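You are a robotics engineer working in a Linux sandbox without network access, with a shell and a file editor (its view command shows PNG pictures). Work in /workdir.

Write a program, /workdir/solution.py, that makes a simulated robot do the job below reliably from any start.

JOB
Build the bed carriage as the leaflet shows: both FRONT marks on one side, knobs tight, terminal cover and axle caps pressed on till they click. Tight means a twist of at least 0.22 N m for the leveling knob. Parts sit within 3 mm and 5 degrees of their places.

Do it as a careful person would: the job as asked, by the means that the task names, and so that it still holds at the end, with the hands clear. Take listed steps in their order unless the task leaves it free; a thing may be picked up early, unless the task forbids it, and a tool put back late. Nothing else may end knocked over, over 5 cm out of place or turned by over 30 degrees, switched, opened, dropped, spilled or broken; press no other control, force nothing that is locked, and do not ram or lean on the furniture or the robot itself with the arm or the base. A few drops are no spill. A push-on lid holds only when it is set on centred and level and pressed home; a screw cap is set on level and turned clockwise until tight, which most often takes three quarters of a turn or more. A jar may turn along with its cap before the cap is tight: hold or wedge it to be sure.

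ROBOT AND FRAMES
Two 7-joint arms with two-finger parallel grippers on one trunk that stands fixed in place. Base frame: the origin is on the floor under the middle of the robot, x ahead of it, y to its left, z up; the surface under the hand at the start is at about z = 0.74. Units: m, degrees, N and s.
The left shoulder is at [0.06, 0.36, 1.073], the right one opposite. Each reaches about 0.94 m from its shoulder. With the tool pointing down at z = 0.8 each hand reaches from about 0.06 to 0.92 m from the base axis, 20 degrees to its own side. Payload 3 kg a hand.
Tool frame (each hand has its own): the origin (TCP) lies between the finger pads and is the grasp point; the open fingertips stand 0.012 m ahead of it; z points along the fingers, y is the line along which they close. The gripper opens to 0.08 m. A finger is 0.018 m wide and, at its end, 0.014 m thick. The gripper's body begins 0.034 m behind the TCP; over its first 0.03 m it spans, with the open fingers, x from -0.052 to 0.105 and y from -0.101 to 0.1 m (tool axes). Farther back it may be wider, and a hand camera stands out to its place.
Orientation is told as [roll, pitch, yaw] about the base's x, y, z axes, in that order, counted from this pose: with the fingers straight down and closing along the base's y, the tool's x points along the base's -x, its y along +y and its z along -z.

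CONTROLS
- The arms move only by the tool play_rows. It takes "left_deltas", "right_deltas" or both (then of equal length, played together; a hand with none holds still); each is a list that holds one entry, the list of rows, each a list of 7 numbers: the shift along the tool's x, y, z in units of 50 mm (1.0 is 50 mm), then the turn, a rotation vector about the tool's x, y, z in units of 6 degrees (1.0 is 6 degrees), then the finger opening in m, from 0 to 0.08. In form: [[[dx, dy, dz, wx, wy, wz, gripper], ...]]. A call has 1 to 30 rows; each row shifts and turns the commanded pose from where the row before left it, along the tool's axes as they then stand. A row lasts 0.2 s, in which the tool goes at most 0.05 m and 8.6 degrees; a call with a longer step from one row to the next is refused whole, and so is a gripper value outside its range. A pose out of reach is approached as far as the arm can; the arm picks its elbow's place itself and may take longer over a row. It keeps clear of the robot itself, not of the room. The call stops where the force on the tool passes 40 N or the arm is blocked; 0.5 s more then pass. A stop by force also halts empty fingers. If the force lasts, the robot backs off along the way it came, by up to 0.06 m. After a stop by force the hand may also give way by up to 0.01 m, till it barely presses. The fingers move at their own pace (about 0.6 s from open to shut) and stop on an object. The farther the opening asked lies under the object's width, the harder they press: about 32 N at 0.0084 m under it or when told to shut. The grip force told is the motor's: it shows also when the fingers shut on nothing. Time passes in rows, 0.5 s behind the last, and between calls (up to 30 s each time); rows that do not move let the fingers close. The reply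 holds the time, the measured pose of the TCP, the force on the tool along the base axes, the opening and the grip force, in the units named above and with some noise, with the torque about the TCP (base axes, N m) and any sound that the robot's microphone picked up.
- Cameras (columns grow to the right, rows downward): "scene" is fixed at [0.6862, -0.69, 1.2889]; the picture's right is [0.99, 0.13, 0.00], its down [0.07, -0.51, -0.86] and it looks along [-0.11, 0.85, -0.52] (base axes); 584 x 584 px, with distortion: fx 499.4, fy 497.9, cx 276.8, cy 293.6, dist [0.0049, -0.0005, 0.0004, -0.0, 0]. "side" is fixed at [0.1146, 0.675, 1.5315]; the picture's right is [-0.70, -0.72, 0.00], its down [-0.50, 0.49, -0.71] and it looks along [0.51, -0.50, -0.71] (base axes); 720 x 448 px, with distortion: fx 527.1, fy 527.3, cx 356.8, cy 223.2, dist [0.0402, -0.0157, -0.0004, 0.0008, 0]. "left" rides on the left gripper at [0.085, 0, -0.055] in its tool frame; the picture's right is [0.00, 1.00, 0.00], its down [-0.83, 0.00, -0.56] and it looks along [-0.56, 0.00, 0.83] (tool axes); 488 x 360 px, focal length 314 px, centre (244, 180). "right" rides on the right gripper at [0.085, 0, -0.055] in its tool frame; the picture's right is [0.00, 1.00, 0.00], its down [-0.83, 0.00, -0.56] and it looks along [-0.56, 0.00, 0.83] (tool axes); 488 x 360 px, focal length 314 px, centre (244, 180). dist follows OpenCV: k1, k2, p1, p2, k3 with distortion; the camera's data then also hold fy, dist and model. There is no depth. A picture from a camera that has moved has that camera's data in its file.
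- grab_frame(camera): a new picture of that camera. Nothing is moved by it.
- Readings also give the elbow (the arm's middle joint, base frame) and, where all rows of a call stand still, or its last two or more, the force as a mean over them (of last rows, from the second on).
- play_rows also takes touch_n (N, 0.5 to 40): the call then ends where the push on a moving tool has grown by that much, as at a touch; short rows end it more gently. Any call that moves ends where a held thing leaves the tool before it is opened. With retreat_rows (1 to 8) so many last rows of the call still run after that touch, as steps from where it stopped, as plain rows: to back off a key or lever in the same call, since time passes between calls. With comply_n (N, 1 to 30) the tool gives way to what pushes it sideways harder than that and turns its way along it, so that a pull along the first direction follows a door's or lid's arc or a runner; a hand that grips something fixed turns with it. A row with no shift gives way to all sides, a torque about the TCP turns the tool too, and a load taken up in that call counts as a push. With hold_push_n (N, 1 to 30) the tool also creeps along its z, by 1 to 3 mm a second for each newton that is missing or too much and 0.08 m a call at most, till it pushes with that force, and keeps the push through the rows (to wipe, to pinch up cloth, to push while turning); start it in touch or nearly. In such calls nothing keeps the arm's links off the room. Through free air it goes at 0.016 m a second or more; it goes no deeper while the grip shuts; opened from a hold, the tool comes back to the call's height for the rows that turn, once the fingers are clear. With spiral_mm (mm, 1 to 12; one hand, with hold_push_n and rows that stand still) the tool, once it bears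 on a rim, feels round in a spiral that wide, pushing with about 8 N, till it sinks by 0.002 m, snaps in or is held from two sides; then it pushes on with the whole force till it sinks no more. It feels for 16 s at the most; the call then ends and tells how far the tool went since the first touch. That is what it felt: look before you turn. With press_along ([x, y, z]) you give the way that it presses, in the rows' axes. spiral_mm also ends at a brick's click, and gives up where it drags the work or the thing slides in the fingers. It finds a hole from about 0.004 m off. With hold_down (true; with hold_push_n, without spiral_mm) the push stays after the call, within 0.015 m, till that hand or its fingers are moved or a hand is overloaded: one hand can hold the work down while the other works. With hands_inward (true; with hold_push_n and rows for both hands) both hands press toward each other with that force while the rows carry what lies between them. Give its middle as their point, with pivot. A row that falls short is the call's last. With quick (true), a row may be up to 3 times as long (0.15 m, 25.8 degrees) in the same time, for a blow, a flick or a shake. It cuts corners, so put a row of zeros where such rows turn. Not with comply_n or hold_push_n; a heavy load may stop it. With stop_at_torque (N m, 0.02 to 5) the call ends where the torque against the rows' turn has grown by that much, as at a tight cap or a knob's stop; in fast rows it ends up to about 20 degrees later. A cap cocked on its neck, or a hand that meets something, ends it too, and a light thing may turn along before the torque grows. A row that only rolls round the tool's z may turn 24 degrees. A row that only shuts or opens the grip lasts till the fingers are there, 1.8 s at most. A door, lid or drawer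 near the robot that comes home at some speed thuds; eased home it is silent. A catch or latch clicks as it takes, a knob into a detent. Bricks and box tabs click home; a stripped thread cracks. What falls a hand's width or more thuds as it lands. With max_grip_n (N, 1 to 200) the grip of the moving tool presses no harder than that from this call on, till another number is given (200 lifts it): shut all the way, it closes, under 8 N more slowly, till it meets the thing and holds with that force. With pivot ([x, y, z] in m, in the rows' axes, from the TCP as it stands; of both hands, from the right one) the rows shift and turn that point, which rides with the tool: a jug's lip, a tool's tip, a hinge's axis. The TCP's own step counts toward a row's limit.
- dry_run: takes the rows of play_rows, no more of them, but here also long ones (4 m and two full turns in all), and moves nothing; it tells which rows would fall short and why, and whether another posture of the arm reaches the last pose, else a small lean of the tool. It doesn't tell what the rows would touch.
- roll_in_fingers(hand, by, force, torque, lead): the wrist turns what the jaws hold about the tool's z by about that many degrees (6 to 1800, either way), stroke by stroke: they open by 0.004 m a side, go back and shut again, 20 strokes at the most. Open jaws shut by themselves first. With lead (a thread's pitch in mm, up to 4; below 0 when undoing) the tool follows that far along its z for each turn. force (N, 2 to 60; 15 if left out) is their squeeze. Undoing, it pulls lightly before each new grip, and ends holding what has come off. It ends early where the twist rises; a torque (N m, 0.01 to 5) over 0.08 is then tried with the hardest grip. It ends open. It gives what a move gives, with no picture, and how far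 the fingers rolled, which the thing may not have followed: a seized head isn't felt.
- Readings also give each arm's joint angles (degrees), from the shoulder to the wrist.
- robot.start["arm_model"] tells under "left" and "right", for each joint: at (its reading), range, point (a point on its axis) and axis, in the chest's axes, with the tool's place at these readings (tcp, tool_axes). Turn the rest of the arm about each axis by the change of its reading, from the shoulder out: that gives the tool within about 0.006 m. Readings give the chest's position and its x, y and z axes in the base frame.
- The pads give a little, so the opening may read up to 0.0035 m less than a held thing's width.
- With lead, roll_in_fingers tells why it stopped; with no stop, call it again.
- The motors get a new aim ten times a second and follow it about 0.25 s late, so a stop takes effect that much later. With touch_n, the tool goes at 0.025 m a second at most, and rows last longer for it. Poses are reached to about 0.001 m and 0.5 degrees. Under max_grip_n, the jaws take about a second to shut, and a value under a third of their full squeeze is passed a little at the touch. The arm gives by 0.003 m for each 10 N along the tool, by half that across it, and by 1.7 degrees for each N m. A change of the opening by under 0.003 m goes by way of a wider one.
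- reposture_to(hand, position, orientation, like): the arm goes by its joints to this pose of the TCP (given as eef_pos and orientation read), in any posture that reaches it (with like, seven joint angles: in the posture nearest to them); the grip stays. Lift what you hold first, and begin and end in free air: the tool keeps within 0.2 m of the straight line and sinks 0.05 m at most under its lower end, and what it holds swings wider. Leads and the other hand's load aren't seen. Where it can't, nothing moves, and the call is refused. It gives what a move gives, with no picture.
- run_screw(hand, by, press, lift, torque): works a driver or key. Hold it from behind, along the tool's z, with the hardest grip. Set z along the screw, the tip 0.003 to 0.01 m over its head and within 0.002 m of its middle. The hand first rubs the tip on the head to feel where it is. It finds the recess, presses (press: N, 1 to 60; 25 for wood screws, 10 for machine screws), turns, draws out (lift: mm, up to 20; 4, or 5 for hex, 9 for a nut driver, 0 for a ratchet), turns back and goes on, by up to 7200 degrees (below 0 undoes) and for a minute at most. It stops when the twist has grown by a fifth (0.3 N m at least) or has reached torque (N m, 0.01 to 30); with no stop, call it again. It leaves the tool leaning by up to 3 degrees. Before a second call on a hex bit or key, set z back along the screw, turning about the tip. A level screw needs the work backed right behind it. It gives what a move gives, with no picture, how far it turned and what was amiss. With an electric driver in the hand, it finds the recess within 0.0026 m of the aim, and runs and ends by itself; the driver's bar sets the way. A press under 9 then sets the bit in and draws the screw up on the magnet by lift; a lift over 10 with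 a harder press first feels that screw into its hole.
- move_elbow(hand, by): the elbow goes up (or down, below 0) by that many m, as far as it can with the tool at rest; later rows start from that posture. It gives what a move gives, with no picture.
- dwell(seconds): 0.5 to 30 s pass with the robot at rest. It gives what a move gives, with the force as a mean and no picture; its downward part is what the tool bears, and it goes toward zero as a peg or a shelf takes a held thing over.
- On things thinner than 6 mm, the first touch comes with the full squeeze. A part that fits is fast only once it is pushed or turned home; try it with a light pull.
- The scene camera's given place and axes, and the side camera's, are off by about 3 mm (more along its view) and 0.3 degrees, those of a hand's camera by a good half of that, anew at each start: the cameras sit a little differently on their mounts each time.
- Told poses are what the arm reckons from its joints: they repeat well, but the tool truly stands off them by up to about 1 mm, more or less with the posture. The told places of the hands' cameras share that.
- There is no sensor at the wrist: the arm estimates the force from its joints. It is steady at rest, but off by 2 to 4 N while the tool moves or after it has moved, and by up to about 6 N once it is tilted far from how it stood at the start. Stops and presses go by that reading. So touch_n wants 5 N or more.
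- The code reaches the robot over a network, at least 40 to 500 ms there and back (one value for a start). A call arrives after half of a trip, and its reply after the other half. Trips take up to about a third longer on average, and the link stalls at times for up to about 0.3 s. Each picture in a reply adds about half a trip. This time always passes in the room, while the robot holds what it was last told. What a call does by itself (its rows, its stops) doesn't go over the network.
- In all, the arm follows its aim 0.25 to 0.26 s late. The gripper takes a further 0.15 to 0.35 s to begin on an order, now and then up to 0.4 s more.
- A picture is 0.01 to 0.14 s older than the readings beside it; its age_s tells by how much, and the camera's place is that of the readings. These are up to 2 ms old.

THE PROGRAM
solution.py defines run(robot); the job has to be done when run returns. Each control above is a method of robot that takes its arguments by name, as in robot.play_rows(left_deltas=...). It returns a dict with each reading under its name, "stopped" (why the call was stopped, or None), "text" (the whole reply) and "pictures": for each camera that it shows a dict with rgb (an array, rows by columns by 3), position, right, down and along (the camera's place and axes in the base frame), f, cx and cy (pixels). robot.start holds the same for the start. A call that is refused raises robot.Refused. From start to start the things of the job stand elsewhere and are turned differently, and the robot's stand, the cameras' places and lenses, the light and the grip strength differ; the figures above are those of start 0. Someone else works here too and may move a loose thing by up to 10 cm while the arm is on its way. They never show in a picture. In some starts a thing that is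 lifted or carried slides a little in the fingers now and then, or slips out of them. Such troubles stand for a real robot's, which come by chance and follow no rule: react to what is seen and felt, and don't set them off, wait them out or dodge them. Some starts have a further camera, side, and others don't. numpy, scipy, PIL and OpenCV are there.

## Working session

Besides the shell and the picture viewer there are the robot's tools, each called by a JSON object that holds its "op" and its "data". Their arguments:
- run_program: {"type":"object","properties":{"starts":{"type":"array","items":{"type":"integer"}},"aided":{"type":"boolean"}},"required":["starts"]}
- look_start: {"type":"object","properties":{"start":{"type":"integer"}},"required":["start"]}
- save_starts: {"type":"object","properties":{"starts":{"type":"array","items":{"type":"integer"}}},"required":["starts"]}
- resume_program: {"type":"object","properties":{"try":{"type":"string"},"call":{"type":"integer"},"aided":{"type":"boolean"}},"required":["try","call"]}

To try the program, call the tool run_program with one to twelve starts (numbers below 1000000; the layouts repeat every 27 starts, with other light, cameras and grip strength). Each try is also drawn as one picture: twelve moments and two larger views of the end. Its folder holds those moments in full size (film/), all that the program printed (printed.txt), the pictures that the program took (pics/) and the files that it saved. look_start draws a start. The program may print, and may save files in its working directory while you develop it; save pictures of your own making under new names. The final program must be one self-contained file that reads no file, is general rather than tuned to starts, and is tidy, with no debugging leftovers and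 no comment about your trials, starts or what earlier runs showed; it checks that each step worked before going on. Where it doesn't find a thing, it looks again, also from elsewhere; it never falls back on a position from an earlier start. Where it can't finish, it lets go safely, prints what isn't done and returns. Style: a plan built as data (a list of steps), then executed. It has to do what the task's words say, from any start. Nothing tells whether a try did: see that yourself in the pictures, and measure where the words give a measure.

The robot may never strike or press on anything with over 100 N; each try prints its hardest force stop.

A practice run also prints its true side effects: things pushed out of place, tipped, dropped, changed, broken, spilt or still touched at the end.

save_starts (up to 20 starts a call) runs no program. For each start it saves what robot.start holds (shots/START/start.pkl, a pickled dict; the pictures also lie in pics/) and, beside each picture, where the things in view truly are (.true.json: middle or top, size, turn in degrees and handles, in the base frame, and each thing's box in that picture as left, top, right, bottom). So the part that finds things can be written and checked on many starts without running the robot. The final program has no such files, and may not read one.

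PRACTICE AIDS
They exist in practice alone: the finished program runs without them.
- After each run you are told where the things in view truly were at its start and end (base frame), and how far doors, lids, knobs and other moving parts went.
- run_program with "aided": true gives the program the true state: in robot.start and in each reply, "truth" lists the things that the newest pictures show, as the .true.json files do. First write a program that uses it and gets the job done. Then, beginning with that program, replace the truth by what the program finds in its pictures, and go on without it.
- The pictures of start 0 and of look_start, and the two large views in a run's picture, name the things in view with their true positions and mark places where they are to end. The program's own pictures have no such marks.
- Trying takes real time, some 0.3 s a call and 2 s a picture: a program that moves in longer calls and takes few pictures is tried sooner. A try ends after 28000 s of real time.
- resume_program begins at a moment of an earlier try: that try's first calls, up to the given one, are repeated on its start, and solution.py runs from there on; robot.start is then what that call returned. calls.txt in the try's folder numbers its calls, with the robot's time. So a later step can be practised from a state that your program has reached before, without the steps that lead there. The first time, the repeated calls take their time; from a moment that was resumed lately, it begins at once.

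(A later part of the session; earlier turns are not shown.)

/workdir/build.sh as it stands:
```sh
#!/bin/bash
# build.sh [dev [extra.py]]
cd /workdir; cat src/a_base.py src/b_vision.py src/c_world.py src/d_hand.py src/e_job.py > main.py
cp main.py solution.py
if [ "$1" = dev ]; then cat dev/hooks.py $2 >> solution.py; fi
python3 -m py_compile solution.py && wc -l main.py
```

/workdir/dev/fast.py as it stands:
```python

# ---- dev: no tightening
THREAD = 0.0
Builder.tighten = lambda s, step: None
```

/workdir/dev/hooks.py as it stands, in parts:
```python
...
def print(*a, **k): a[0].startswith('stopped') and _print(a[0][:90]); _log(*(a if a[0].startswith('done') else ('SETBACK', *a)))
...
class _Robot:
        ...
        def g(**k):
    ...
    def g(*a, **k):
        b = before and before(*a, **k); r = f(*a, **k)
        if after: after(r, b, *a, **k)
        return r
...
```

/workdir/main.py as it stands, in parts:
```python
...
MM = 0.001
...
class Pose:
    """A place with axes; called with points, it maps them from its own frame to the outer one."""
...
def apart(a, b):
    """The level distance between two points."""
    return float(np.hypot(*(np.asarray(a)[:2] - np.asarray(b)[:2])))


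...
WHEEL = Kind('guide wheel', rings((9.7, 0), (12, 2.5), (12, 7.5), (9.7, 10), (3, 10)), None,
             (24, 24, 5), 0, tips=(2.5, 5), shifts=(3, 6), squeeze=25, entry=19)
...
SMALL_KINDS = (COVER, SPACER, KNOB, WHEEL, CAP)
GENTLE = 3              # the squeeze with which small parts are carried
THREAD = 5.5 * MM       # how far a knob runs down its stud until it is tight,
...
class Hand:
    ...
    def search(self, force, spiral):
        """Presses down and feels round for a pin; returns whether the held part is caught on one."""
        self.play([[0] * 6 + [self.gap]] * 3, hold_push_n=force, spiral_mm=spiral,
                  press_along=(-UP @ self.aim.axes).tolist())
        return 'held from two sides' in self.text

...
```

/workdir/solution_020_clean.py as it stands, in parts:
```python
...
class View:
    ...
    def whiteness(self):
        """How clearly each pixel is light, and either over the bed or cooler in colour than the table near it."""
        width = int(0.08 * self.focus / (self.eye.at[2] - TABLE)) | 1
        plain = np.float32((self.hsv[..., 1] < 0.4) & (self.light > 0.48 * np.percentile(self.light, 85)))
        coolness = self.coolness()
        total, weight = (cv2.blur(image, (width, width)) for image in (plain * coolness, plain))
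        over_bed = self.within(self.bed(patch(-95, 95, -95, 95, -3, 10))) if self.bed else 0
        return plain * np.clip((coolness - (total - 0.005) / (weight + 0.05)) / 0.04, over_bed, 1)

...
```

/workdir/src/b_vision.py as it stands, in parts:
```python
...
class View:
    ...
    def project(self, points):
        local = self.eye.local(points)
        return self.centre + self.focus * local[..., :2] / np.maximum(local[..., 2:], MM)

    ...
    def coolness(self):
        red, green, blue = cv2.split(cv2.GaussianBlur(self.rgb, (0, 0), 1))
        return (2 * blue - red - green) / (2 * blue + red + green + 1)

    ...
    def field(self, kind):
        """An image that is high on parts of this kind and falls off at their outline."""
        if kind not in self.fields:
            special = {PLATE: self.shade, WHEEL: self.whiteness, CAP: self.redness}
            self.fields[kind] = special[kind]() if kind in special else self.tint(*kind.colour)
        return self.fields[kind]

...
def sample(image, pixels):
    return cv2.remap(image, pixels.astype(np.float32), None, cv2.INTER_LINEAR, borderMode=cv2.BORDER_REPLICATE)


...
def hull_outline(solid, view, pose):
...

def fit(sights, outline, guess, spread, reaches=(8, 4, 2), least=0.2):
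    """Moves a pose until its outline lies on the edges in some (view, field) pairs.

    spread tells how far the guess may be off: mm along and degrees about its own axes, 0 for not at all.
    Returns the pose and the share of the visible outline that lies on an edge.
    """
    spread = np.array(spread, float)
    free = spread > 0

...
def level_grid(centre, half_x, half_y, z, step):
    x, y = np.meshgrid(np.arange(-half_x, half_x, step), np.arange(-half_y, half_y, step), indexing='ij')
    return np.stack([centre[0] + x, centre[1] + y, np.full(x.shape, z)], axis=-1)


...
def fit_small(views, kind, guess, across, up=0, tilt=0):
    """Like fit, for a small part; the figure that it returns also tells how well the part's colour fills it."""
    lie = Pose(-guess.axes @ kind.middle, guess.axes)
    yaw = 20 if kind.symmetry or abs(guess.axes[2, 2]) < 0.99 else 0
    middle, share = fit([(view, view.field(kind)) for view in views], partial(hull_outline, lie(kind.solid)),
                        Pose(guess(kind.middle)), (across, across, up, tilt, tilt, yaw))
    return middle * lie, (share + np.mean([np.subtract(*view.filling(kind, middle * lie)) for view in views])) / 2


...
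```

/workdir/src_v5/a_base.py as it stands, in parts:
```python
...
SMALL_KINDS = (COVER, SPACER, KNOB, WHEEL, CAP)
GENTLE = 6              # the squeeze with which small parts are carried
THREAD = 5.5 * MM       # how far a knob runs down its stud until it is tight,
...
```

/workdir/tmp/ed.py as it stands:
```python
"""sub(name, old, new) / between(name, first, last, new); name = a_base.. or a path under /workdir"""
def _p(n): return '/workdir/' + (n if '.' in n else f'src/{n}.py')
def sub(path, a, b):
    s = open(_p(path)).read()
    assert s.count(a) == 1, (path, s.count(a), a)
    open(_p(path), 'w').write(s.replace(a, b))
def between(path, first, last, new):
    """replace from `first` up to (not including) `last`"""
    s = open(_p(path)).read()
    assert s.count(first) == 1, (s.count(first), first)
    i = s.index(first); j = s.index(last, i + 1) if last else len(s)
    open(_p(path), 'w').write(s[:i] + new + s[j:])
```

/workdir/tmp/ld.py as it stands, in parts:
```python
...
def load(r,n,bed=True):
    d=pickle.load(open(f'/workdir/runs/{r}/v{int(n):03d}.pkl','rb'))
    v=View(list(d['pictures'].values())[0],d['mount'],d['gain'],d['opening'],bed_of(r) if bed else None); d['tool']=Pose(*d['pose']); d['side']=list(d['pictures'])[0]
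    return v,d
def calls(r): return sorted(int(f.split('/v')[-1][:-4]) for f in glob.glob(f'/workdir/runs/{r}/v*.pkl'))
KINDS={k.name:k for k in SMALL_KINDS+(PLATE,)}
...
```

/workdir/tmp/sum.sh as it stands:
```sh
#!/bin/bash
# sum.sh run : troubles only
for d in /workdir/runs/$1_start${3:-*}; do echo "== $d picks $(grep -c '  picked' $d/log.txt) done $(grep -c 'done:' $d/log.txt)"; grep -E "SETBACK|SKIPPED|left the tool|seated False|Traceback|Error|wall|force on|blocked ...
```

```bash
cd /workdir/tmp && for s in 136 139 140 141 147 148 150 155; do ./sum.sh 021 120 $s | grep -v "SET DOWN\|JOINTS\|left the tool" | awk '/nothing/{n++; next} {print} END{print "   (nothing x" n ")"}'; done | head -120
```

```text
== /workdir/runs/021_start136 picks 25 done 24
[46 c33] SETBACK mount the spacer at (62, 68): LET FALL spacer at [493.5 29.5 794.7]
[116 c75] NOT PICKED spacer right lean -0>-0 yaw 45>30 cost 1.9 held None [492.4 43.6 740. ] err [-0.6 0.6 0. ] tilt 0 f
[130 c83] NOT PICKED spacer right lean -0>-0 yaw 15>30 cost 1.8 held None [492.4 43.4 740. ] err [-0.6 0.4 0. ] tilt 0 f
[142 c89] I spacer [493.1 26.3 747.9] tilt 90 err [-0.9 0.3 -0.1] tilt 90 foot 0.737
[247 c150] I spacer [493.3 26.4 747.9] tilt 90 err [-0.7 0.4 -0.1] tilt 90 foot 0.737
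[289 c168] I spacer [489.2 105.5 749. ] tilt 0 err [ 0.2 -0.5 0. ] tilt 180 foot 0.74
[388 c227] r 6 {} [ 547.9 -157.4 818.9] [-0.1, 0.4, 14.9] F [-0.2, 0.2, 0.3] o 0.0189 ['row 6: the held thing left the t
[388 c227] SETBACK mount the knob at (-62, -68): the knob left the fingers
[418 c249] I knob [ 473.1 -239.2 744.8] tilt 180 err [ 0.1 -0.2 0. ] tilt 180 foot 0.74
[454 c269] SETBACK mount the knob at (-62, 68): LET FALL knob at [ 589.2 -310.5 788.2]
[485 c291] I knob [ 589.1 -307.7 744.8] tilt 180 err [-0.9 0.3 0. ] tilt 180 foot 0.74
[519 c306] I knob [ 532.8 -286.7 757.4] tilt 90 err [-0.2 0.1 -0.6] tilt 90 foot 0.734
[537 c313] SETBACK mount the knob at (-62, 68): LET FALL knob at [ 651.9 -296.9 795.4]
[565 c335] I knob [ 651.7 -300.1 757.4] tilt 90 err [-0.3 -0.3 -0.6] tilt 90 foot 0.734
[598 c350] I knob [ 532.9 -286.4 749.2] tilt 0 err [-0.1 -0.4 0. ] tilt 0 foot 0.74
[655 c381] r 16 {} [ 591.6 -204.7 834.9] [-0.1, 0.6, 18.5] F [1.5, 2.9, 2.0] o 0.0024 ['row 13: the held thing left the 
[655 c381] SETBACK mount the wheel at (0, -20): the wheel left the fingers
[689 c406] I wheel [ 569. -326.6 745. ] tilt 0 err [-1. 0.4 0. ] tilt 0 foot 0.74
[703 c413] SETBACK mount the wheel at (0, -20): LET FALL wheel at [473.6 -89.1 810.5]
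[735 c437] I wheel [471.9 -89.2 745. ] tilt 0 err [-1.1 -0.2 0. ] tilt 0 foot 0.74
[849 c504] wall 1176
   (nothing x4)
== /workdir/runs/021_start139 picks 21 done 24
[36 c22] SETBACK mount the cover at (69, 0): LET FALL cover at [704.4 191.2 789. ]
[76 c44] I cover [646.9 202.6 746.8] tilt 180 err [ 0.9 0.6 -0.1] tilt 180 foot 0.74
[94 c51] SETBACK mount the cover at (69, 0): LET FALL cover at [729.9 199.2 794.6]
[132 c73] I cover [777.9 217. 747. ] tilt 0 err [ 0.9 1. -0.1] tilt 0 foot 0.74
[276 c142] SETBACK bring in the caps: LET FALL cap at [789.4 -86. 800.8]
[319 c164] I cap [ 694.4 -132.8 746.8] tilt 90 err [ 0.1 -0.5 -0.2] tilt 90 foot 0.739
[343 c172] SETBACK bring in the caps: LET FALL cap at [ 749.9 -180.2 806.9]
[387 c194] I cap [ 716.7 -122.7 746. ] tilt 0 err [-0.3 -0.7 -0.2] tilt 0 foot 0.74
[574 c279] SETBACK mount the wheel at (27, 20): the wheel did not go on
[623 c305] I wheel [558.2 240.1 745. ] tilt 0 err [0.2 1.1 0. ] tilt 0 foot 0.74
[803 c387] wall 1125
   (nothing x)
== /workdir/runs/021_start140 picks 25 done 24
[54 c34] SETBACK mount the spacer at (62, 68): LET FALL spacer at [677. 470.4 800.5]
[92 c56] I spacer [673.4 465.7 747.9] tilt 90 err [-0.6 0.7 -0.1] tilt 90 foot 0.74
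[97 c58] NOT PICKED spacer left lean -0>-0 yaw 0>-15 cost 2.6 held None [498.6 334.4 740. ] err [-65.4 73.4 0. ] tilt 0 
[152 c84] SETBACK mount the spacer at (62, -68): LET FALL spacer at [688.4 469.7 799.5]
[188 c108] I spacer [563.6 260.9 749. ] tilt 0 err [-0.4 -0.1 0. ] tilt 0 foot 0.74
[202 c114] I spacer [689.6 474.1 747.9] tilt 90 err [-0.4 0.1 -0.1] tilt 90 foot 0.738
[272 c146] I spacer [509.6 141. 749. ] tilt 0 err [-1.4 1. 0. ] tilt 0 foot 0.74
[342 c179] I spacer [509.8 281.2 749. ] tilt 0 err [-0.2 0.2 0. ] tilt 180 foot 0.74
[500 c264] SETBACK mount the wheel at (27, 20): LET FALL wheel at [ 690.9 -348.7 791.4]
[591 c317] I wheel [ 703.2 -346.4 745. ] tilt 0 err [-0.8 0.6 0. ] tilt 0 foot 0.74
[667 c363] SETBACK mount the cap at (0, -20): LET FALL cap at [ 716.2 -205.7 789.6]
[701 c387] I cap [ 712.4 -211.4 746.8] tilt 90 err [-2.1 3.2 -0.2] tilt 90 foot 0.739
[716 c394] SETBACK mount the cap at (0, -20): LET FALL cap at [ 729.1 -203. 792. ]
[764 c422] I cap [ 728.8 -209. 746. ] tilt 0 err [-1.2 1. -0.2] tilt 0 foot 0.74
[820 c447] I cap [ 586. -137.9 746.8] tilt 90 err [ 0.4 0.5 -0.2] tilt 90 foot 0.738
[887 c479] I cap [ 583.2 -138.9 746. ] tilt 0 err [-0.8 1.1 -0.2] tilt 0 foot 0.74
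[922 c496] wall 1250
   (nothing x6)
== /workdir/runs/021_start141 picks 22 done 24
[209 c100] SETBACK mount the knob at (62, 68): LET FALL knob at [ 636.3 -382.6 789.8]
[246 c122] I knob [ 633.3 -383.8 749.2] tilt 0 err [0.3 0.2 0. ] tilt 0 foot 0.74
[262 c129] SETBACK mount the knob at (62, 68): LET FALL knob at [ 601.4 -388.2 805.9]
[304 c153] I knob [ 609.3 -387.7 752.9] tilt 31 err [-0.5 -0.6 0. ] tilt 30 foot 0.736
[418 c207] I knob [ 630.6 -281.9 749.2] tilt 0 err [-0.4 0.1 0. ] tilt 0 foot 0.74
[489 c240] SETBACK mount the wheel at (0, -20): LET FALL wheel at [ 569.6 -435.7 814. ]
[527 c262] I wheel [ 523.6 -408.7 745. ] tilt 0 err [-0.4 0.3 0. ] tilt 180 foot 0.74
[634 c309] SETBACK mount the cap at (0, -20): LET FALL cap at [ 856.1 -324.5 790.6]
[723 c350] I cap [ 859.5 -321.8 746.8] tilt 90 err [ 0.1 -0.2 -0.2] tilt 90 foot 0.738
[726 c352] NOT PICKED cap right lean -15>-15 yaw -60>15 cost 9.9 held None [ 865.6 -336.8 740. ] err [-0.4 0.2 -0.2] til
[742 c358] I cap [ 859.4 -321.8 746.8] tilt 90 err [ 0. -0.2 -0.2] tilt 90 foot 0.738
[813 c386] I cap [ 634.1 -283.9 746. ] tilt 0 err [ 0.1 0.1 -0.2] tilt 0 foot 0.74
[844 c401] wall 1214
   (nothing x3)
== /workdir/runs/021_start147 picks 18 done 24
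[35 c19] SETBACK mount the cover at (69, 0): the fingers did not shut on the cover
[75 c40] I cover [653.3 114.7 747. ] tilt 0 err [ 0.3 -0.3 -0.1] tilt 0 foot 0.74
[1440 c625] l 12 {} [727.6 -52.9 835.3] [0.1, -19.7, -23.4] F [-0.5, -2.3, 0.9] o 0.016 ['row 8: the held thing left the
[1440 c625] SETBACK mount the wheel at (27, 20): the wheel left the fingers
[1472 c646] I wheel [ 620.7 -118. 745. ] tilt 0 err [-0.3 -1. 0. ] tilt 0 foot 0.74
[1746 c816] wall 3120
   (nothing x)
== /workdir/runs/021_start148 picks 30 done 24
[95 c48] SETBACK mount the spacer at (62, -68): LET FALL spacer at [803.3 175.6 796.9]
[140 c72] I spacer [808. 173.9 747.9] tilt 90 err [ 0. 0.9 -0.1] tilt 90 foot 0.739
[213 c99] I spacer [614.3 258.6 747.9] tilt 90 err [ 0.3 0.6 -0.1] tilt 90 foot 0.739
[220 c101] NOT PICKED spacer left lean -0>-0 yaw -90>-30 cost 3.4 held None [794.4 173.6 740. ] err [12.4 5.6 0. ] tilt 
[234 c107] I spacer [781.9 168.1 749. ] tilt 0 err [-0.1 0.1 0. ] tilt 0 foot 0.74
[313 c135] I spacer [620.3 252.2 749. ] tilt 0 err [0.3 0.2 0. ] tilt 0 foot 0.74
[361 c154] SETBACK mount the plate at (0, 0): the plate left the fingers
[401 c177] SETBACK mount the plate at (0, 0): the plate left the fingers
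[596 c279] SETBACK mount the wheel at (0, -20): LET FALL wheel at [ 841.3 -218.3 813.4]
[637 c301] I wheel [ 858.5 -234. 745. ] tilt 0 err [ 0.5 -0. 0. ] tilt 0 foot 0.74
[680 c321] SETBACK mount the wheel at (-27, 20): LET FALL wheel at [ 735.1 -201.1 794.3]
[722 c345] I wheel [ 735.9 -201.5 745. ] tilt 0 err [0.9 0.5 0. ] tilt 0 foot 0.74
[767 c365] SETBACK mount the cap at (27, 20): LET FALL cap at [ 806.4 -124.7 808.4]
[807 c388] I cap [ 808. -154.7 746.8] tilt 90 err [ 0.5 0.7 -0.2] tilt 90 foot 0.738
[850 c408] SETBACK mount the cap at (0, -20): LET FALL cap at [ 795.1 -169.5 802.7]
[892 c432] I cap [ 797.5 -168.1 746.8] tilt 90 err [ 1.2 0.2 -0.2] tilt 90 foot 0.737
[961 c459] I cap [ 632.4 -134.1 746.8] tilt 90 err [-0.2 -0.5 -0.2] tilt 90 foot 0.738
[1010 c477] I cap [ 633.6 -195.1 746. ] tilt 0 err [-0.4 0.9 -0.2] tilt 0 foot 0.74
[1099 c510] I cap [ 632.9 -133.9 747.5] tilt 180 err [ 0.9 0.1 -0.3] tilt 180 foot 0.74
[1154 c529] I cap [ 633.2 -136.4 746.8] tilt 90 err [-0.5 1. -0.2] tilt 90 foot 0.737
[1207 c548] I cap [ 638.2 -136.9 746. ] tilt 0 err [ 0.2 0.1 -0.2] tilt 0 foot 0.74
[1241 c563] wall 1582
   (nothing x2)
== /workdir/runs/021_start150 picks 16 done 24
[1090 c590] wall 2029
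   (nothing x)
== /workdir/runs/021_start155 picks 17 done 24
[24 c17] NOT PICKED cover left lean -20>-20 yaw -82>0 cost 11.1 held None [626.6 -25. 740. ] err [-0.4 -1. -0.1] tilt 0 
[1159 c569] wall 2269
   (nothing x)
```

```bash
cd /workdir && grep -B22 -A8 "did not go on" runs/021_start139/log.txt | cut -c1-230; grep -l "did not go on" runs/01[6-9]*/log.txt runs/02*/log.txt runs/020*/printed.txt
```

```text
[492 c247] done: tighten the leveling knob at (-62, -68)
[499 c251]      r 9 {'touch_n': 8} [ 590.7 -230.7  754. ] [-0.1, -0.2, 15.2] F [-0.3, 0.1, 2.2] o 0.045 
[503 c252]   picked leveling knob right  lean -0>-0 yaw 15>45 cost 0.5 held [ 0.9 -0.   5. ] [ 589.7 -230.4  740. ] err [-0.3 -0.4  0. ] tilt 0 yaw -74.0 foot 0.74 o 0.0357 False
[509 c255]   bed local [709.8  59.3 753. ] -0.16 0.78 load err [-0.  -0.6  0.2] tilt 1 yaw -44.0 foot 0.799
[512 c256]      r 9 {'touch_n': 5} [648.7 128.1 794.8] [-0.2, 0.0, 45.0] F [-0.1, 1.2, 2.8] o 0.0353 ['row 9: TOUCH']
[512 c256]   on at [ 0.1 -0.1 -0.4] click False
[516 c259]   bed local [710.1  59.2 753. ] -0.18 0.59 
[516 c259]   seated True [96.1  6.2] err [ 0.4 -0.6  0. ] tilt 0 yaw -44.0 foot 0.781
[516 c259] done: mount the leveling knob at (-62, 68)
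[516 c259] done: tighten the leveling knob at (-62, 68)
[530 c264]      l 9 {'touch_n': 8} [552.7  67.9 757.5] [-0.3, 0.0, -30.1] F [-0.6, 0.6, 0.1] o 0.0329 
[533 c265]   picked guide wheel left  lean -0>-0 yaw -30>-0 cost 1.5 held [-0.8  0.  12.7] [553.5  68.  740. ] err [ 2.5 -0.   0. ] tilt 0 yaw 35.0 foot 0.74 o 0.0236 False
[538 c268]   bed local [710.1  60.7 753. ] 0.03 0.55 load err [ 2.   1.2 -0.7] tilt 0 yaw 64.0 foot 0.811
[541 c269]      l 14 {'touch_n': 5} [735.7  80.5 817.6] [-0.1, 0.3, -0.6] F [0.7, 2.2, 0.3] o 0.0229 ['row 8: TOUCH']
[547 c270]      l 3 {'hold_push_n': 10} [736.   80.7 812.5] [-0.2, -0.1, -0.6] F [-0.6, 0.5, 2.0] o 0.0226 ['went: [-0.0003, 0.0005, -0.0051]', 'row 3: SANK; SYNC']
[554 c271]      l 3 {'hold_push_n': 10} [734.   81.7 812. ] [-0.7, -1.0, -0.7] F [2.0, -0.5, 1.0] o 0.0226 ['went: [-0.002, 0.0009, -0.0005]', 'row 3: SANK; SYNC']
[556 c272]      l 4 {'touch_n': 8} [733.8  81.7 818.1] [-0.7, -1.0, -0.7] F [-1.1, 0.5, 0.6] o 0.0226 
[557 c274]   bed local [710.1  60.6 753. ] 0.29 0.53 load err [ 1.8  0.7 -2.2] tilt 31 yaw 74.0 foot 0.806
[560 c275]      l 14 {'touch_n': 5} [735.9  80.6 817.7] [0.0, -0.1, -0.3] F [-2.4, 0.8, 0.6] o 0.0226 ['row 7: TOUCH']
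[564 c276]      l 3 {'hold_push_n': 10} [734.3  81.3 812. ] [-0.2, -0.5, -0.3] F [0.1, 0.7, 3.3] o 0.0226 ['went: [-0.0016, 0.0005, -0.0055]', 'row 3: SANK; SYNC']
[570 c277]      l 3 {'hold_push_n': 10} [736.7  81.4 811.7] [-0.3, -0.1, -0.5] F [-1.7, 1.2, 0.5] o 0.0226 ['went: [0.0025, 0.0002, -0.0005]', 'row 3: SANK; SYNC']
[572 c278]      l 4 {'touch_n': 8} [737.6  81.8 817.3] [-0.3, -0.2, -0.5] F [0.2, 0.6, 1.8] o 0.0226 
[574 c279] SETBACK mount the guide wheel at (27, 20): the guide wheel did not go on
[583 c282]      l 17 {'touch_n': 6} [556.1 239.2 761.1] [-0.3, -0.1, 0.0] F [-0.5, 1.6, 1.3] o 0.0226 ['row 17: TOUCH']
[586 c284]   SET DOWN guide wheel [556.9 239.1 748.4] tilt 0
[589 c287]    TRUTH new guide wheel [0.558, 0.239, 0.745] tilt 0
[604 c298] stock wheel (842,-117) (707,-301) (557,240!) +7? | cap (801,-82) (733,-193) (717,-123)
[623 c305]   INSPECTED guide wheel [557.2 240.5 745. ] -> [558.2 240.1 745. ] tilt 0 err [0.2 1.1 0. ] tilt 0 yaw 73.0 foot 0.74
[633 c309]      l 8 {'touch_n': 8} [559.9 240.4 754.7] [0.3, 0.3, -15.0] F [0.1, 0.0, -0.6] o 0.0325 
[636 c310]   picked guide wheel left  lean -0>-0 yaw -15>30 cost 1.0 held [-0.9 -0.   9.8] [560.5 239.5 740. ] err [2.5 0.5 0. ] tilt 0 yaw 73.0 foot 0.74 o 0.0236 False
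[640 c313]   bed local [710.1  60.8 753. ] 0.4 0.53 load err [ 2.5  2.  -0.1] tilt 1 yaw 113.0 foot 0.811
runs/021_start139/log.txt
```

```bash
cd /workdir/tmp && cat > w7.py <<'EOF'
# precision of small parts in pick views against the truth
from ld import *
num=lambda s:[float(x) for x in re.findall(r'-?\d+\.?\d*',s)]
kind=[k for n,k in KINDS.items() if sys.argv[1] in n][0]; R=[]
for d in sorted(sum((glob.glob(f'/workdir/runs/{n}_start*') for n in ('018','019','021','022')),[])):
    r=d.split('/')[-1]; C=calls(r)
    for l in open(d+'/log.txt'):
        if '  picked '+kind.name in l and 'UNTIDY' not in l:
            c=int(re.search(r'c(\d+)',l)[1]); c=[x for x in C if x<=c][-1]; v,dd=load(r,c)
            if not dd['truth']: break
            at=MM*np.array(num(re.search(r'held \[.*?\] \[(.*?)\]',l)[1]))
            t=min([t for t in dd['truth'] if t['name']==kind.name],key=lambda t:apart(t['centre'],at))
            p,q=fit_small([v],kind,Pose(at),7); R.append((f'{r}:{c}',(dd['tool'].axes.T@((p.at-t['centre'])*(1,1,0)))[:2]*1e3,q,(dd['tool'].axes.T@((at-t['centre'])*(1,1,0)))[:2]*1e3))
np.set_printoptions(precision=2); E=np.array([x[1] for x in R]); print(len(R),'now',E.mean(0),E.std(0),'then',np.std([x[3] for x in R],0))
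for x in sorted(R,key=lambda x:-abs(x[1][0]))[:6]: print(x[0],x[1],round(x[2],2),x[3])
EOF
python3 w7.py wheel; python3 w7.py cap
```

```text
140 now [-0.64 -0.31] [1.05 0.87] then [1.01 0.88]
021_start147:679 [-3.68 -1.33] 0.75 [-1.84 -1.23]
018_start39:567 [-3.13 -1.37] 0.72 [-0.47 -1.2 ]
018_start39:580 [-2.95 -1.19] 0.71 [-2.96 -1.11]
021_start140:332 [-2.86  1.48] 0.7 [-2.82  1.47]
022_start127:327 [-2.69 -0.  ] 0.65 [-2.69  0.06]
019_start55:363 [-2.47 -0.62] 0.75 [-2.43 -0.6 ]
134 now [ 0.02 -0.14] [0.77 0.72] then [0.77 0.72]
022_start74:208 [ 2.47 -1.11] 0.96 [ 2.51 -1.12]
018_start50:372 [ 1.8  -0.43] 0.99 [ 1.78 -0.46]
018_start50:364 [ 1.8  -0.18] 0.98 [ 1.82 -0.24]
018_start44:322 [-1.64 -0.45] 0.97 [-1.64 -0.43]
018_start39:621 [ 1.52 -0.03] 0.98 [1.5  0.01]
018_start50:356 [1.52 0.28] 0.98 [1.48 0.29]
```

```bash
cd /workdir/tmp && cat > w8.py <<'EOF'
from ld import *
ims=[]
for f in sys.argv[1:]:
    r,n=f.split(':'); v,d=load(r,n)
    t=min([t for t in d['truth'] if 'wheel' in t['name']],key=lambda t:apart(t['centre'],d['tool'].at)); c=np.array(t['centre'])
    p,q=fit_small([v],WHEEL,Pose(c-WHEEL.middle),7)
    px=tuple(map(float,v.project(c))); g=lambda x:cv2.cvtColor(np.uint8(np.clip(x,0,1)*255),8)
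    im=np.uint8(np.clip(v.rgb,0,255))[...,::-1].copy(); co=v.coolness()
    T=[cv2.resize(cv2.getRectSubPix(x,(80,80),px),None,fx=3,fy=3) for x in (im,g(v.field(WHEEL)),g((co-np.median(co))/.2+.5))]
    for x in T[:2]: cv2.polylines(x,[cv2.convexHull(np.int32((v.project(p(WHEEL.solid))-px+40)*3))],True,(0,255,0))
    ims.append(np.vstack(T))
cv2.imwrite('a.png',np.hstack(ims))
EOF
python3 w8.py 021_start147:679 018_start39:567 021_start140:332 022_start127:327 019_start55:363 021_start139:262
```

```text
(no output)
```

View /workdir/tmp/a.png

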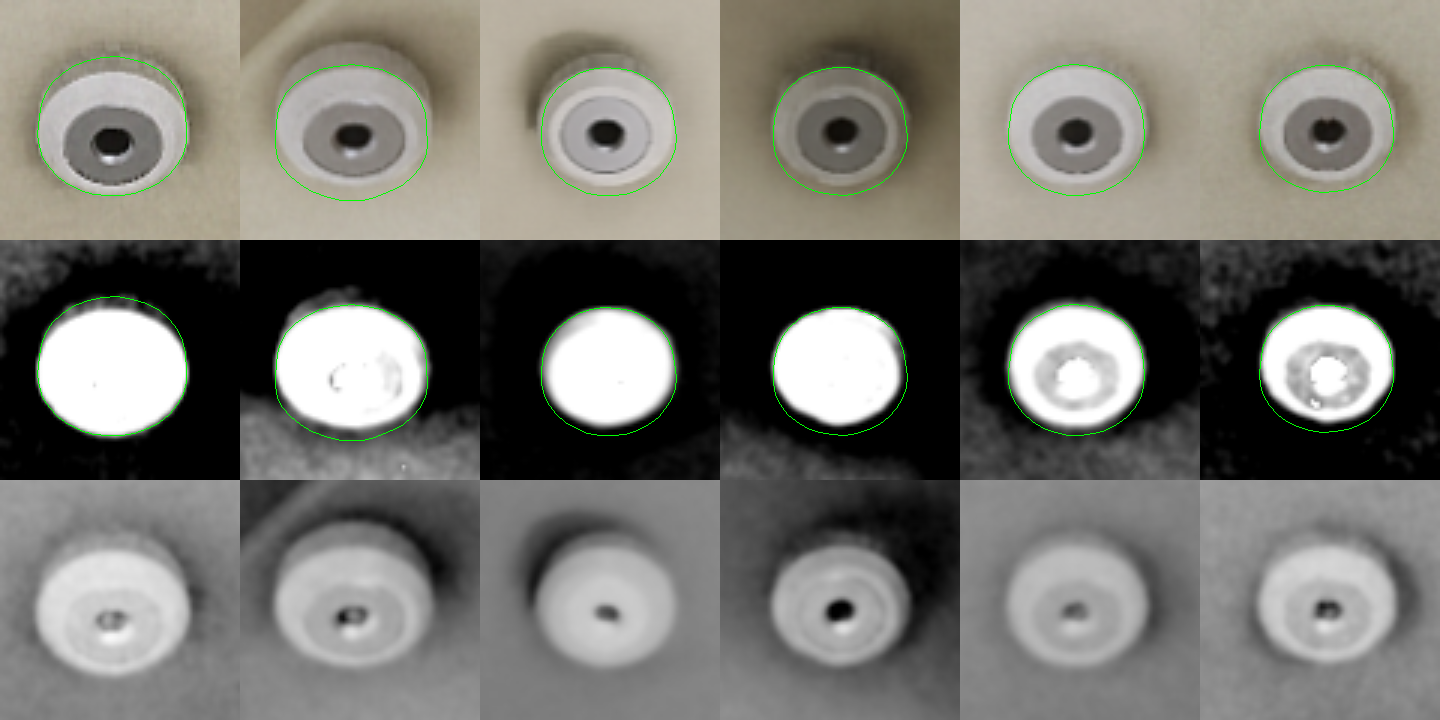

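```bash
cd /workdir/tmp && cat > w9.py <<'EOF'
from ld import *
import pickle,os
num=lambda s:[float(x) for x in re.findall(r'-?\d+\.?\d*',s)]
R=[]
top=WHEEL.solid[WHEEL.solid[:,2]>.005]
def far(view,pose):
    p,n=hull_outline(WHEEL.solid,view,pose); k=p[:,2]>.007; return p[k],n[k]
for d in sorted(sum((glob.glob(f'/workdir/runs/{n}_start*') for n in ('018','019','021','022')),[])):
    r=d.split('/')[-1]; C=calls(r)
    for l in open(d+'/log.txt'):
        if '  picked guide wheel' in l and 'UNTIDY' not in l:
            c=int(re.search(r'c(\d+)',l)[1]); c=[x for x in C if x<=c][-1]; v,dd=load(r,c)
            if not dd['truth']: break
            at=MM*np.array(num(re.search(r'held \[.*?\] \[(.*?)\]',l)[1]))
            t=min([t for t in dd['truth'] if 'wheel' in t['name']],key=lambda t:apart(t['centre'],at))
            S=[(v,v.field(WHEEL))]; sp=(7,7,0,0,0,0)
            F=[fit(S,o,Pose(at),sp) for o in (partial(hull_outline,WHEEL.solid),partial(hull_outline,top),far)]
            # the bore
            g=level_grid(F[1][0].at,.005,.005,at[2]+.010,.00025); L=sample(v.light,v.project(g)); w=np.maximum(L.min()+.4*(np.median(L)-L.min())-L,0)
            b=(g*w[...,None]).sum((0,1))/w.sum()
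            P=[f[0].at for f in F]+[b]
            R.append(([(dd['tool'].axes.T@((p-t['centre'])*(1,1,0)))[:2]*1e3 for p in P],[f[1] for f in F],f'{r}:{c}'))
np.set_printoptions(precision=2); E=np.array([x[0] for x in R]); Q=np.array([x[1] for x in R])
for i,n in enumerate(['full','top','far','bore']): print(n,E[:,i].mean(0),E[:,i].std(0),'vs bore',(E[:,i]-E[:,3]).mean(0),(E[:,i]-E[:,3]).std(0),'range',(E[:,i,0]-E[:,3,0]).min().round(2),(E[:,i,0]-E[:,3,0]).max().round(2),'share',np.percentile(Q[:,min(i,2)],[0,10,50]))
EOF
python3 w9.py
```

```text
full [-0.64 -0.31] [1.05 0.87] vs bore [-1.54 -0.05] [0.79 0.19] range -4.26 -0.44 share [0.48 0.58 0.79]
top [ 0.46 -0.29] [0.87 0.85] vs bore [-0.44 -0.04] [0.43 0.16] range -1.6 1.37 share [0.48 0.6  0.83]
far [-0.14 -0.31] [0.8  0.86] vs bore [-1.04 -0.05] [0.27 0.17] range -1.72 -0.29 share [0.68 0.96 1.  ]
bore [ 0.9  -0.26] [0.77 0.82] vs bore [0. 0.] [0. 0.] range 0.0 0.0 share [0.68 0.96 1.  ]
```

```bash
cd /workdir/tmp && python3 - <<'EOF'
from ed import *
sub('a_base',"GENTLE = 3 ","GENTLE = 6 ")
sub('b_vision',"""def fit(sights, outline, guess""",'''def upper_outline(solid, view, pose):
    points, normals = hull_outline(solid, view, pose)
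    return points[points[:, 2] > 2 * MM], normals[points[:, 2] > 2 * MM]


def fit(sights, outline, guess''')
sub('b_vision',"""    middle, share = fit([(view, view.field(kind)) for view in views], partial(hull_outline, lie(kind.solid)),
                        Pose(guess(kind.middle)), (across, across, up, tilt, tilt, yaw))
""","""    sights, spread = [(view, view.field(kind)) for view in views], (across, across, up, tilt, tilt, yaw)
    middle, share = fit(sights, partial(hull_outline, lie(kind.solid)), Pose(guess(kind.middle)), spread)
    if kind is WHEEL and not yaw and share > 0.3:   # the tread of a flat wheel takes on the colour of the table
        middle, _ = fit(sights, partial(upper_outline, lie(kind.solid)), middle, spread)
""")
EOF
cd .. && ./build.sh dev dev/fast.py && cd tmp && ((python3 w7.py wheel; python3 w6.py) > o1.txt & python3 w1.py wheel | tail -12; wait; cat o1.txt)
```

```text
1560 main.py
014_start14 [685, 687, 689] MISS [665.8 -23.3 745. ] true tilt 90
021_start140 [294, 296, 298] WRONG [ 695.2 -351.8  745. ] true tilt 41 3.2 0 41
{'WRONG': 1, 'none': 41, 'MISS': 1, 'ok': 47}
140 now [-0.14 -0.31] [0.8  0.86] then [1.01 0.88]
019_start54:406 [2.36 0.64] 0.69 [-0.42  0.71]
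021_start145:668 [-2.32 -0.86] 0.88 [-2.22 -0.96]
021_start147:621 [-2.27 -0.47] 0.81 [-2.06 -0.5 ]
021_start147:651 [-1.87 -1.06] 0.82 [-0.79 -1.25]
018_start43:393 [-1.8  -1.55] 0.98 [-1.76 -1.52]
019_start72:325 [-1.78  0.28] 0.87 [-1.77  0.04]
pick n 102 mean [ 0.48  0.03 -0.03] sd [0.87 0.24 0.14] max [2.75 1.88 0.72] q [0.61 0.69 0.85]
seated [0.8  0.85 0.95] empty [0.16 0.18 0.19]
survey good/false/vague [102   2 129] 34
```

```bash
cd /workdir/tmp && (python3 w7.py spacer | head -4 > o1.txt & python3 w7.py knob | head -4; wait; cat o1.txt); python3 w8.py 019_start54:406 021_start145:668 021_start147:621 >/dev/null
```

```text
189 now [ 0.59 -0.14] [0.79 0.75] then [0.79 0.75]
018_start39:252 [3.25 0.05] 0.97 [3.25 0.1 ]
022_start74:105 [ 2.44 -0.85] 0.96 [ 2.48 -0.87]
018_start39:431 [2.33 0.24] 0.98 [2.3  0.29]
197 now [0.2  0.01] [0.72 0.72] then [0.72 0.72]
021_start145:93 [ 2.07 -0.04] 0.66 [ 2.09 -0.07]
019_start60:96 [2.   0.32] 0.96 [2.  0.3]
021_start141:28 [1.93 0.28] 0.98 [1.96 0.22]
```

View /workdir/tmp/a.png

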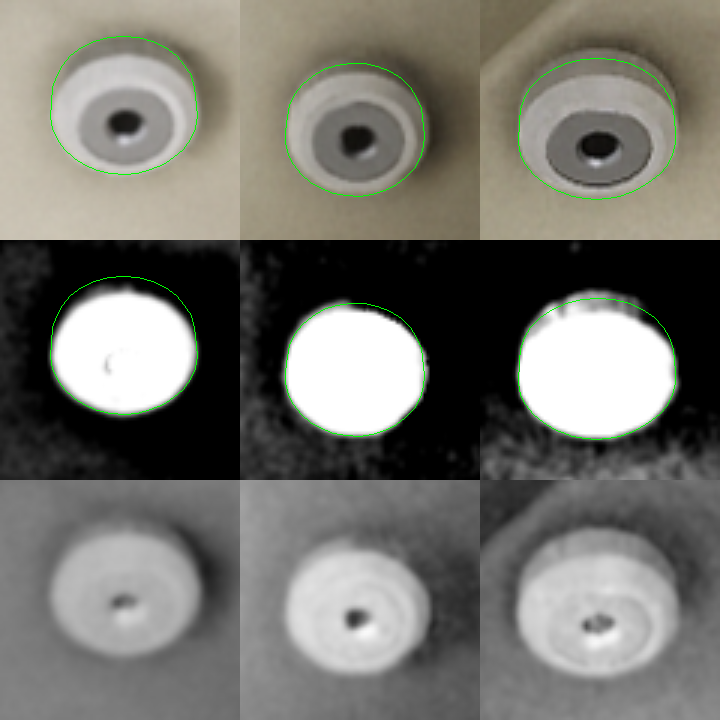

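```bash
cd /workdir/tmp && python3 - <<'EOF'
from ed import *
sub('b_vision','''"""How clearly each pixel is light, and either over the bed or cooler in colour than the table near it."""''','''"""How clearly each pixel is light, and over the bed or cooler than the table near it; holes are filled."""''')
sub('b_vision','''def upper_outline(solid, view, pose):
''','''def upper_outline(solid, view, pose):
    """The part of a hull's outline that lies clearly over its middle."""
''')
EOF
cd .. && ./build.sh && awk 'length>120' solution.py | wc -l && python3 -m pyflakes solution.py 2>&1 | head -3; grep -n "open(\|pickle\|truth" solution.py; diff solution_020_clean.py solution.py | grep -c '^[<>]'; ls runs | sed 's/.*start//' | sort -n | uniq | tr '\n' ' '; df -h /workdir | tail -1
```

```text
1561 main.py
0
python3.13: No module named pyflakes
70
0 1 2 3 4 5 6 7 8 9 11 12 13 14 16 17 19 20 21 22 26 36 39 41 42 43 44 46 47 49 50 54 55 56 58 59 60 61 62 64 67 72 74 111 115 119 122 125 127 129 130 131 132 133 134 135 136 137 139 140 141 143 145 147 148 150 155 /dev/vda        252G  8.1G   74G  10% /
```

{"op": "run_program", "data": {"starts": [162,163,164,166,167,168,170,171,172,174,175,177]}}

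```text
start 162: the program ran to its end; ended at 891 s after 470 calls; force stops 0; side effects: none; picture: runs/023_start162/film.png
truly, at the start (base frame, m): silicone spacer middle [0.753, 0.239, 0.749], turned 87.0 degrees; silicone spacer middle [0.797, 0.241, 0.749], turned -135.0 degrees; silicone spacer middle [0.629, 0.594, 0.749], turned 165.0 degrees; carriage plate middle [0.679, 0.487, 0.767], turned 43.0 degrees; guide wheel middle [0.794, 0.039, 0.745], turned -63.0 degrees; guide wheel middle [0.689, -0.263, 0.745], turned 87.0 degrees; guide wheel middle [0.511, 0.08, 0.745], turned 117.0 degrees; terminal cover middle [0.678, 0.271, 0.747], turned 21.0 degrees; leveling knob middle [0.542, -0.084, 0.747], turned -101.0 degrees; leveling knob middle [0.527, -0.191, 0.747], turned -110.0 degrees; leveling knob middle [0.653, -0.035, 0.747], turned 169.0 degrees; leveling knob middle [0.605, -0.154, 0.747], turned -169.0 degrees; axle cap middle [0.605, -0.064, 0.747], turned -61.0 degrees; axle cap middle [0.702, -0.058, 0.747], turned -74.0 degrees; axle cap middle [0.789, -0.177, 0.747], turned -118.0 degrees; heated bed middle [0.66, 0.11, 0.768], turned -90.0 degrees
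truly, at the end (base frame, m): silicone spacer middle [0.722, 0.043, 0.762], turned 118.0 degrees; silicone spacer middle [0.723, 0.178, 0.762], turned -135.0 degrees; silicone spacer middle [0.598, 0.043, 0.762], turned 150.0 degrees; carriage plate middle [0.661, 0.111, 0.785], turned -90.0 degrees; guide wheel middle [0.634, 0.131, 0.786], turned -31.0 degrees; guide wheel middle [0.661, 0.091, 0.786], turned 108.0 degrees; guide wheel middle [0.688, 0.131, 0.786], turned 128.0 degrees; terminal cover middle [0.729, 0.11, 0.76], turned 90.0 degrees; leveling knob middle [0.722, 0.042, 0.783], turned -122.0 degrees; leveling knob middle [0.598, 0.178, 0.783], turned -116.0 degrees; leveling knob middle [0.722, 0.178, 0.783], turned 132.0 degrees; leveling knob middle [0.598, 0.042, 0.783], turned 176.0 degrees; axle cap middle [0.688, 0.131, 0.798], turned -46.0 degrees; axle cap middle [0.661, 0.091, 0.798], turned -44.0 degrees; axle cap middle [0.634, 0.131, 0.798], turned -103.0 degrees
done: survey the table
done: mount the terminal cover at (69, 0)
done: mount the silicone spacer at (62, 68)
done: mount the silicone spacer at (62, -68)
done: mount the silicone spacer at (-62, -68)
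done: mount the silicone spacer at (-62, 68)
done: bring in the leveling knobs
done: bring in the guide wheels
done: bring in the axle caps
done: mount the carriage plate at (0, 0)
done: mount the leveling knob at (62, 68)
done: tighten the leveling knob at (62, 68)
done: mount the leveling knob at (62, -68)
done: tighten the leveling knob at (62, -68)
done: mount the leveling knob at (-62, -68)
done: tighten the leveling knob at (-62, -68)
done: mount the leveling knob at (-62, 68)
done: tighten the leveling knob at (-62, 68)
mount the guide wheel at (27, 20): the fingers did not shut on the guide wheel
done: mount the guide wheel at (27, 20)
done: mount the guide wheel at (0, -20)
done: mount the guide wheel at (-27, 20)
done: mount the axle cap at (27, 20)
done: mount the axle cap at (0, -20)
done: mount the axle cap at (-27, 20)

start 163: the program ran to its end; ended at 813 s after 400 calls; force stops 0; side effects: none; picture: runs/023_start163/film.png
truly, at the start (base frame, m): silicone spacer middle [0.628, 0.064, 0.749], turned -39.0 degrees; silicone spacer middle [0.493, 0.041, 0.749], turned -113.0 degrees; silicone spacer middle [0.43, -0.146, 0.749], turned -87.0 degrees; silicone spacer middle [0.5, 0.317, 0.749], turned 169.0 degrees; carriage plate middle [0.579, 0.235, 0.77], turned 44.0 degrees; guide wheel middle [0.623, -0.407, 0.745], turned -27.0 degrees; guide wheel middle [0.484, -0.068, 0.745], turned 140.0 degrees; guide wheel middle [0.542, -0.475, 0.745], turned -120.0 degrees; terminal cover middle [0.455, -0.019, 0.747], turned -24.0 degrees; leveling knob middle [0.467, -0.194, 0.747], turned -106.0 degrees; leveling knob middle [0.469, -0.362, 0.747], turned -118.0 degrees; leveling knob middle [0.544, -0.264, 0.747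], turned -73.0 degrees; leveling knob middle [0.553, -0.363, 0.747], turned -118.0 degrees; axle cap middle [0.62, -0.31, 0.747], turned -59.0 degrees; axle cap middle [0.636, -0.228, 0.747], turned -74.0 degrees; axle cap middle [0.736, -0.369, 0.747], turned -74.0 degrees
truly, at the end (base frame, m): silicone spacer middle [0.672, -0.021, 0.762], turned -35.0 degrees; silicone spacer middle [0.673, -0.158, 0.762], turned -142.0 degrees; silicone spacer middle [0.549, -0.158, 0.762], turned -101.0 degrees; silicone spacer middle [0.548, -0.021, 0.762], turned 140.0 degrees; carriage plate middle [0.611, -0.089, 0.785], turned -90.0 degrees; guide wheel middle [0.611, -0.109, 0.786], turned -27.0 degrees; guide wheel middle [0.637, -0.069, 0.786], turned 125.0 degrees; guide wheel middle [0.584, -0.069, 0.786], turned -75.0 degrees; terminal cover middle [0.679, -0.089, 0.76], turned -90.0 degrees; leveling knob middle [0.548, -0.158, 0.783], turned -165.0 degrees; leveling knob middle [0.548, -0.022, 0.783], turned -135.0 degrees; leveling knob middle [0.672, -0.158, 0.783], turned -134.0 degrees; leveling knob middle [0.672, -0.022, 0.783], turned -138.0 degrees; axle cap middle [0.611, -0.109, 0.798], turned -30.0 degrees; axle cap middle [0.637, -0.069, 0.798], turned -59.0 degrees; axle cap middle [0.583, -0.069, 0.798], turned -48.0 degrees
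done: survey the table
done: mount the terminal cover at (69, 0)
done: mount the silicone spacer at (62, 68)
done: mount the silicone spacer at (62, -68)
done: mount the silicone spacer at (-62, -68)
done: mount the silicone spacer at (-62, 68)
done: bring in the leveling knobs
done: bring in the guide wheels
done: bring in the axle caps
done: mount the carriage plate at (0, 0)
done: mount the leveling knob at (62, 68)
done: tighten the leveling knob at (62, 68)
done: mount the leveling knob at (62, -68)
done: tighten the leveling knob at (62, -68)
done: mount the leveling knob at (-62, -68)
done: tighten the leveling knob at (-62, -68)
done: mount the leveling knob at (-62, 68)
done: tighten the leveling knob at (-62, 68)
done: mount the guide wheel at (27, 20)
done: mount the guide wheel at (0, -20)
done: mount the guide wheel at (-27, 20)
done: mount the axle cap at (27, 20)
done: mount the axle cap at (0, -20)
done: mount the axle cap at (-27, 20)

start 164: the program ran to its end; ended at 800 s after 387 calls; force stops 0; side effects: none; picture: runs/023_start164/film.png
truly, at the start (base frame, m): silicone spacer middle [0.511, 0.036, 0.749], turned 136.0 degrees; silicone spacer middle [0.825, 0.124, 0.749], turned -143.0 degrees; silicone spacer middle [0.552, 0.216, 0.749], turned 0.0 degrees; silicone spacer middle [0.583, 0.173, 0.749], turned -20.0 degrees; carriage plate middle [0.676, 0.372, 0.764], turned 113.0 degrees; guide wheel middle [0.558, -0.205, 0.745], turned -41.0 degrees; guide wheel middle [0.537, -0.019, 0.745], turned -139.0 degrees; guide wheel middle [0.784, -0.175, 0.745], turned -81.0 degrees; terminal cover middle [0.52, 0.099, 0.747], turned -108.0 degrees; leveling knob middle [0.504, -0.178, 0.747], turned -90.0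 degrees; leveling knob middle [0.659, -0.261, 0.747], turned -86.0 degrees; leveling knob middle [0.512, -0.097, 0.747], turned -116.0 degrees; leveling knob middle [0.648, -0.199, 0.747], turned -121.0 degrees; axle cap middle [0.818, -0.066, 0.747], turned -63.0 degrees; axle cap middle [0.74, -0.168, 0.747], turned 107.0 degrees; axle cap middle [0.689, -0.328, 0.747], turned -112.0 degrees
truly, at the end (base frame, m): silicone spacer middle [0.722, -0.058, 0.762], turned 140.0 degrees; silicone spacer middle [0.598, 0.078, 0.762], turned -158.0 degrees; silicone spacer middle [0.598, -0.057, 0.762], turned -15.0 degrees; silicone spacer middle [0.722, 0.078, 0.762], turned -20.0 degrees; carriage plate middle [0.66, 0.01, 0.785], turned -91.0 degrees; guide wheel middle [0.687, 0.03, 0.786], turned 4.0 degrees; guide wheel middle [0.66, -0.01, 0.786], turned -168.0 degrees; guide wheel middle [0.634, 0.03, 0.786], turned -66.0 degrees; terminal cover middle [0.729, 0.01, 0.76], turned -90.0 degrees; leveling knob middle [0.722, -0.058, 0.783], turned -115.0 degrees; leveling knob middle [0.598, 0.078, 0.783], turned -102.0 degrees; leveling knob middle [0.722, 0.078, 0.783], turned -130.0 degrees; leveling knob middle [0.598, -0.058, 0.783], turned -147.0 degrees; axle cap middle [0.633, 0.03, 0.798], turned -63.0 degrees; axle cap middle [0.66, -0.01, 0.798], turned 77.0 degrees; axle cap middle [0.687, 0.03, 0.798], turned -83.0 degrees
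done: survey the table
mount the terminal cover at (69, 0): the fingers did not shut on the terminal cover
done: mount the terminal cover at (69, 0)
done: mount the silicone spacer at (62, 68)
done: mount the silicone spacer at (62, -68)
done: mount the silicone spacer at (-62, -68)
done: mount the silicone spacer at (-62, 68)
done: bring in the leveling knobs
done: bring in the guide wheels
done: bring in the axle caps
done: mount the carriage plate at (0, 0)
done: mount the leveling knob at (62, 68)
done: tighten the leveling knob at (62, 68)
done: mount the leveling knob at (62, -68)
done: tighten the leveling knob at (62, -68)
done: mount the leveling knob at (-62, -68)
done: tighten the leveling knob at (-62, -68)
done: mount the leveling knob at (-62, 68)
done: tighten the leveling knob at (-62, 68)
done: mount the guide wheel at (27, 20)
done: mount the guide wheel at (0, -20)
done: mount the guide wheel at (-27, 20)
done: mount the axle cap at (27, 20)
done: mount the axle cap at (0, -20)
done: mount the axle cap at (-27, 20)

start 166: the program ran to its end; ended at 1139 s after 502 calls; force stops 0; side effects: none; picture: runs/023_start166/film.png
truly, at the start (base frame, m): silicone spacer middle [0.568, 0.233, 0.749], turned -69.0 degrees; silicone spacer middle [0.607, -0.067, 0.749], turned -44.0 degrees; silicone spacer middle [0.716, 0.196, 0.749], turned -142.0 degrees; silicone spacer middle [0.879, 0.338, 0.749], turned -15.0 degrees; carriage plate middle [0.612, 0.445, 0.764], turned 176.0 degrees; guide wheel middle [0.841, -0.118, 0.745], turned 123.0 degrees; guide wheel middle [0.704, -0.298, 0.745], turned -156.0 degrees; guide wheel middle [0.551, 0.068, 0.745], turned 35.0 degrees; terminal cover middle [0.67, 0.21,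 0.747], turned 84.0 degrees; leveling knob middle [0.561, -0.096, 0.747], turned -87.0 degrees; leveling knob middle [0.59, -0.23, 0.747], turned -74.0 degrees; leveling knob middle [0.651, -0.118, 0.747], turned -51.0 degrees; leveling knob middle [0.666, -0.206, 0.747], turned -126.0 degrees; axle cap middle [0.857, -0.031, 0.747], turned -87.0 degrees; axle cap middle [0.801, -0.082, 0.747], turned -98.0 degrees; axle cap middle [0.733, -0.192, 0.747], turned 91.0 degrees
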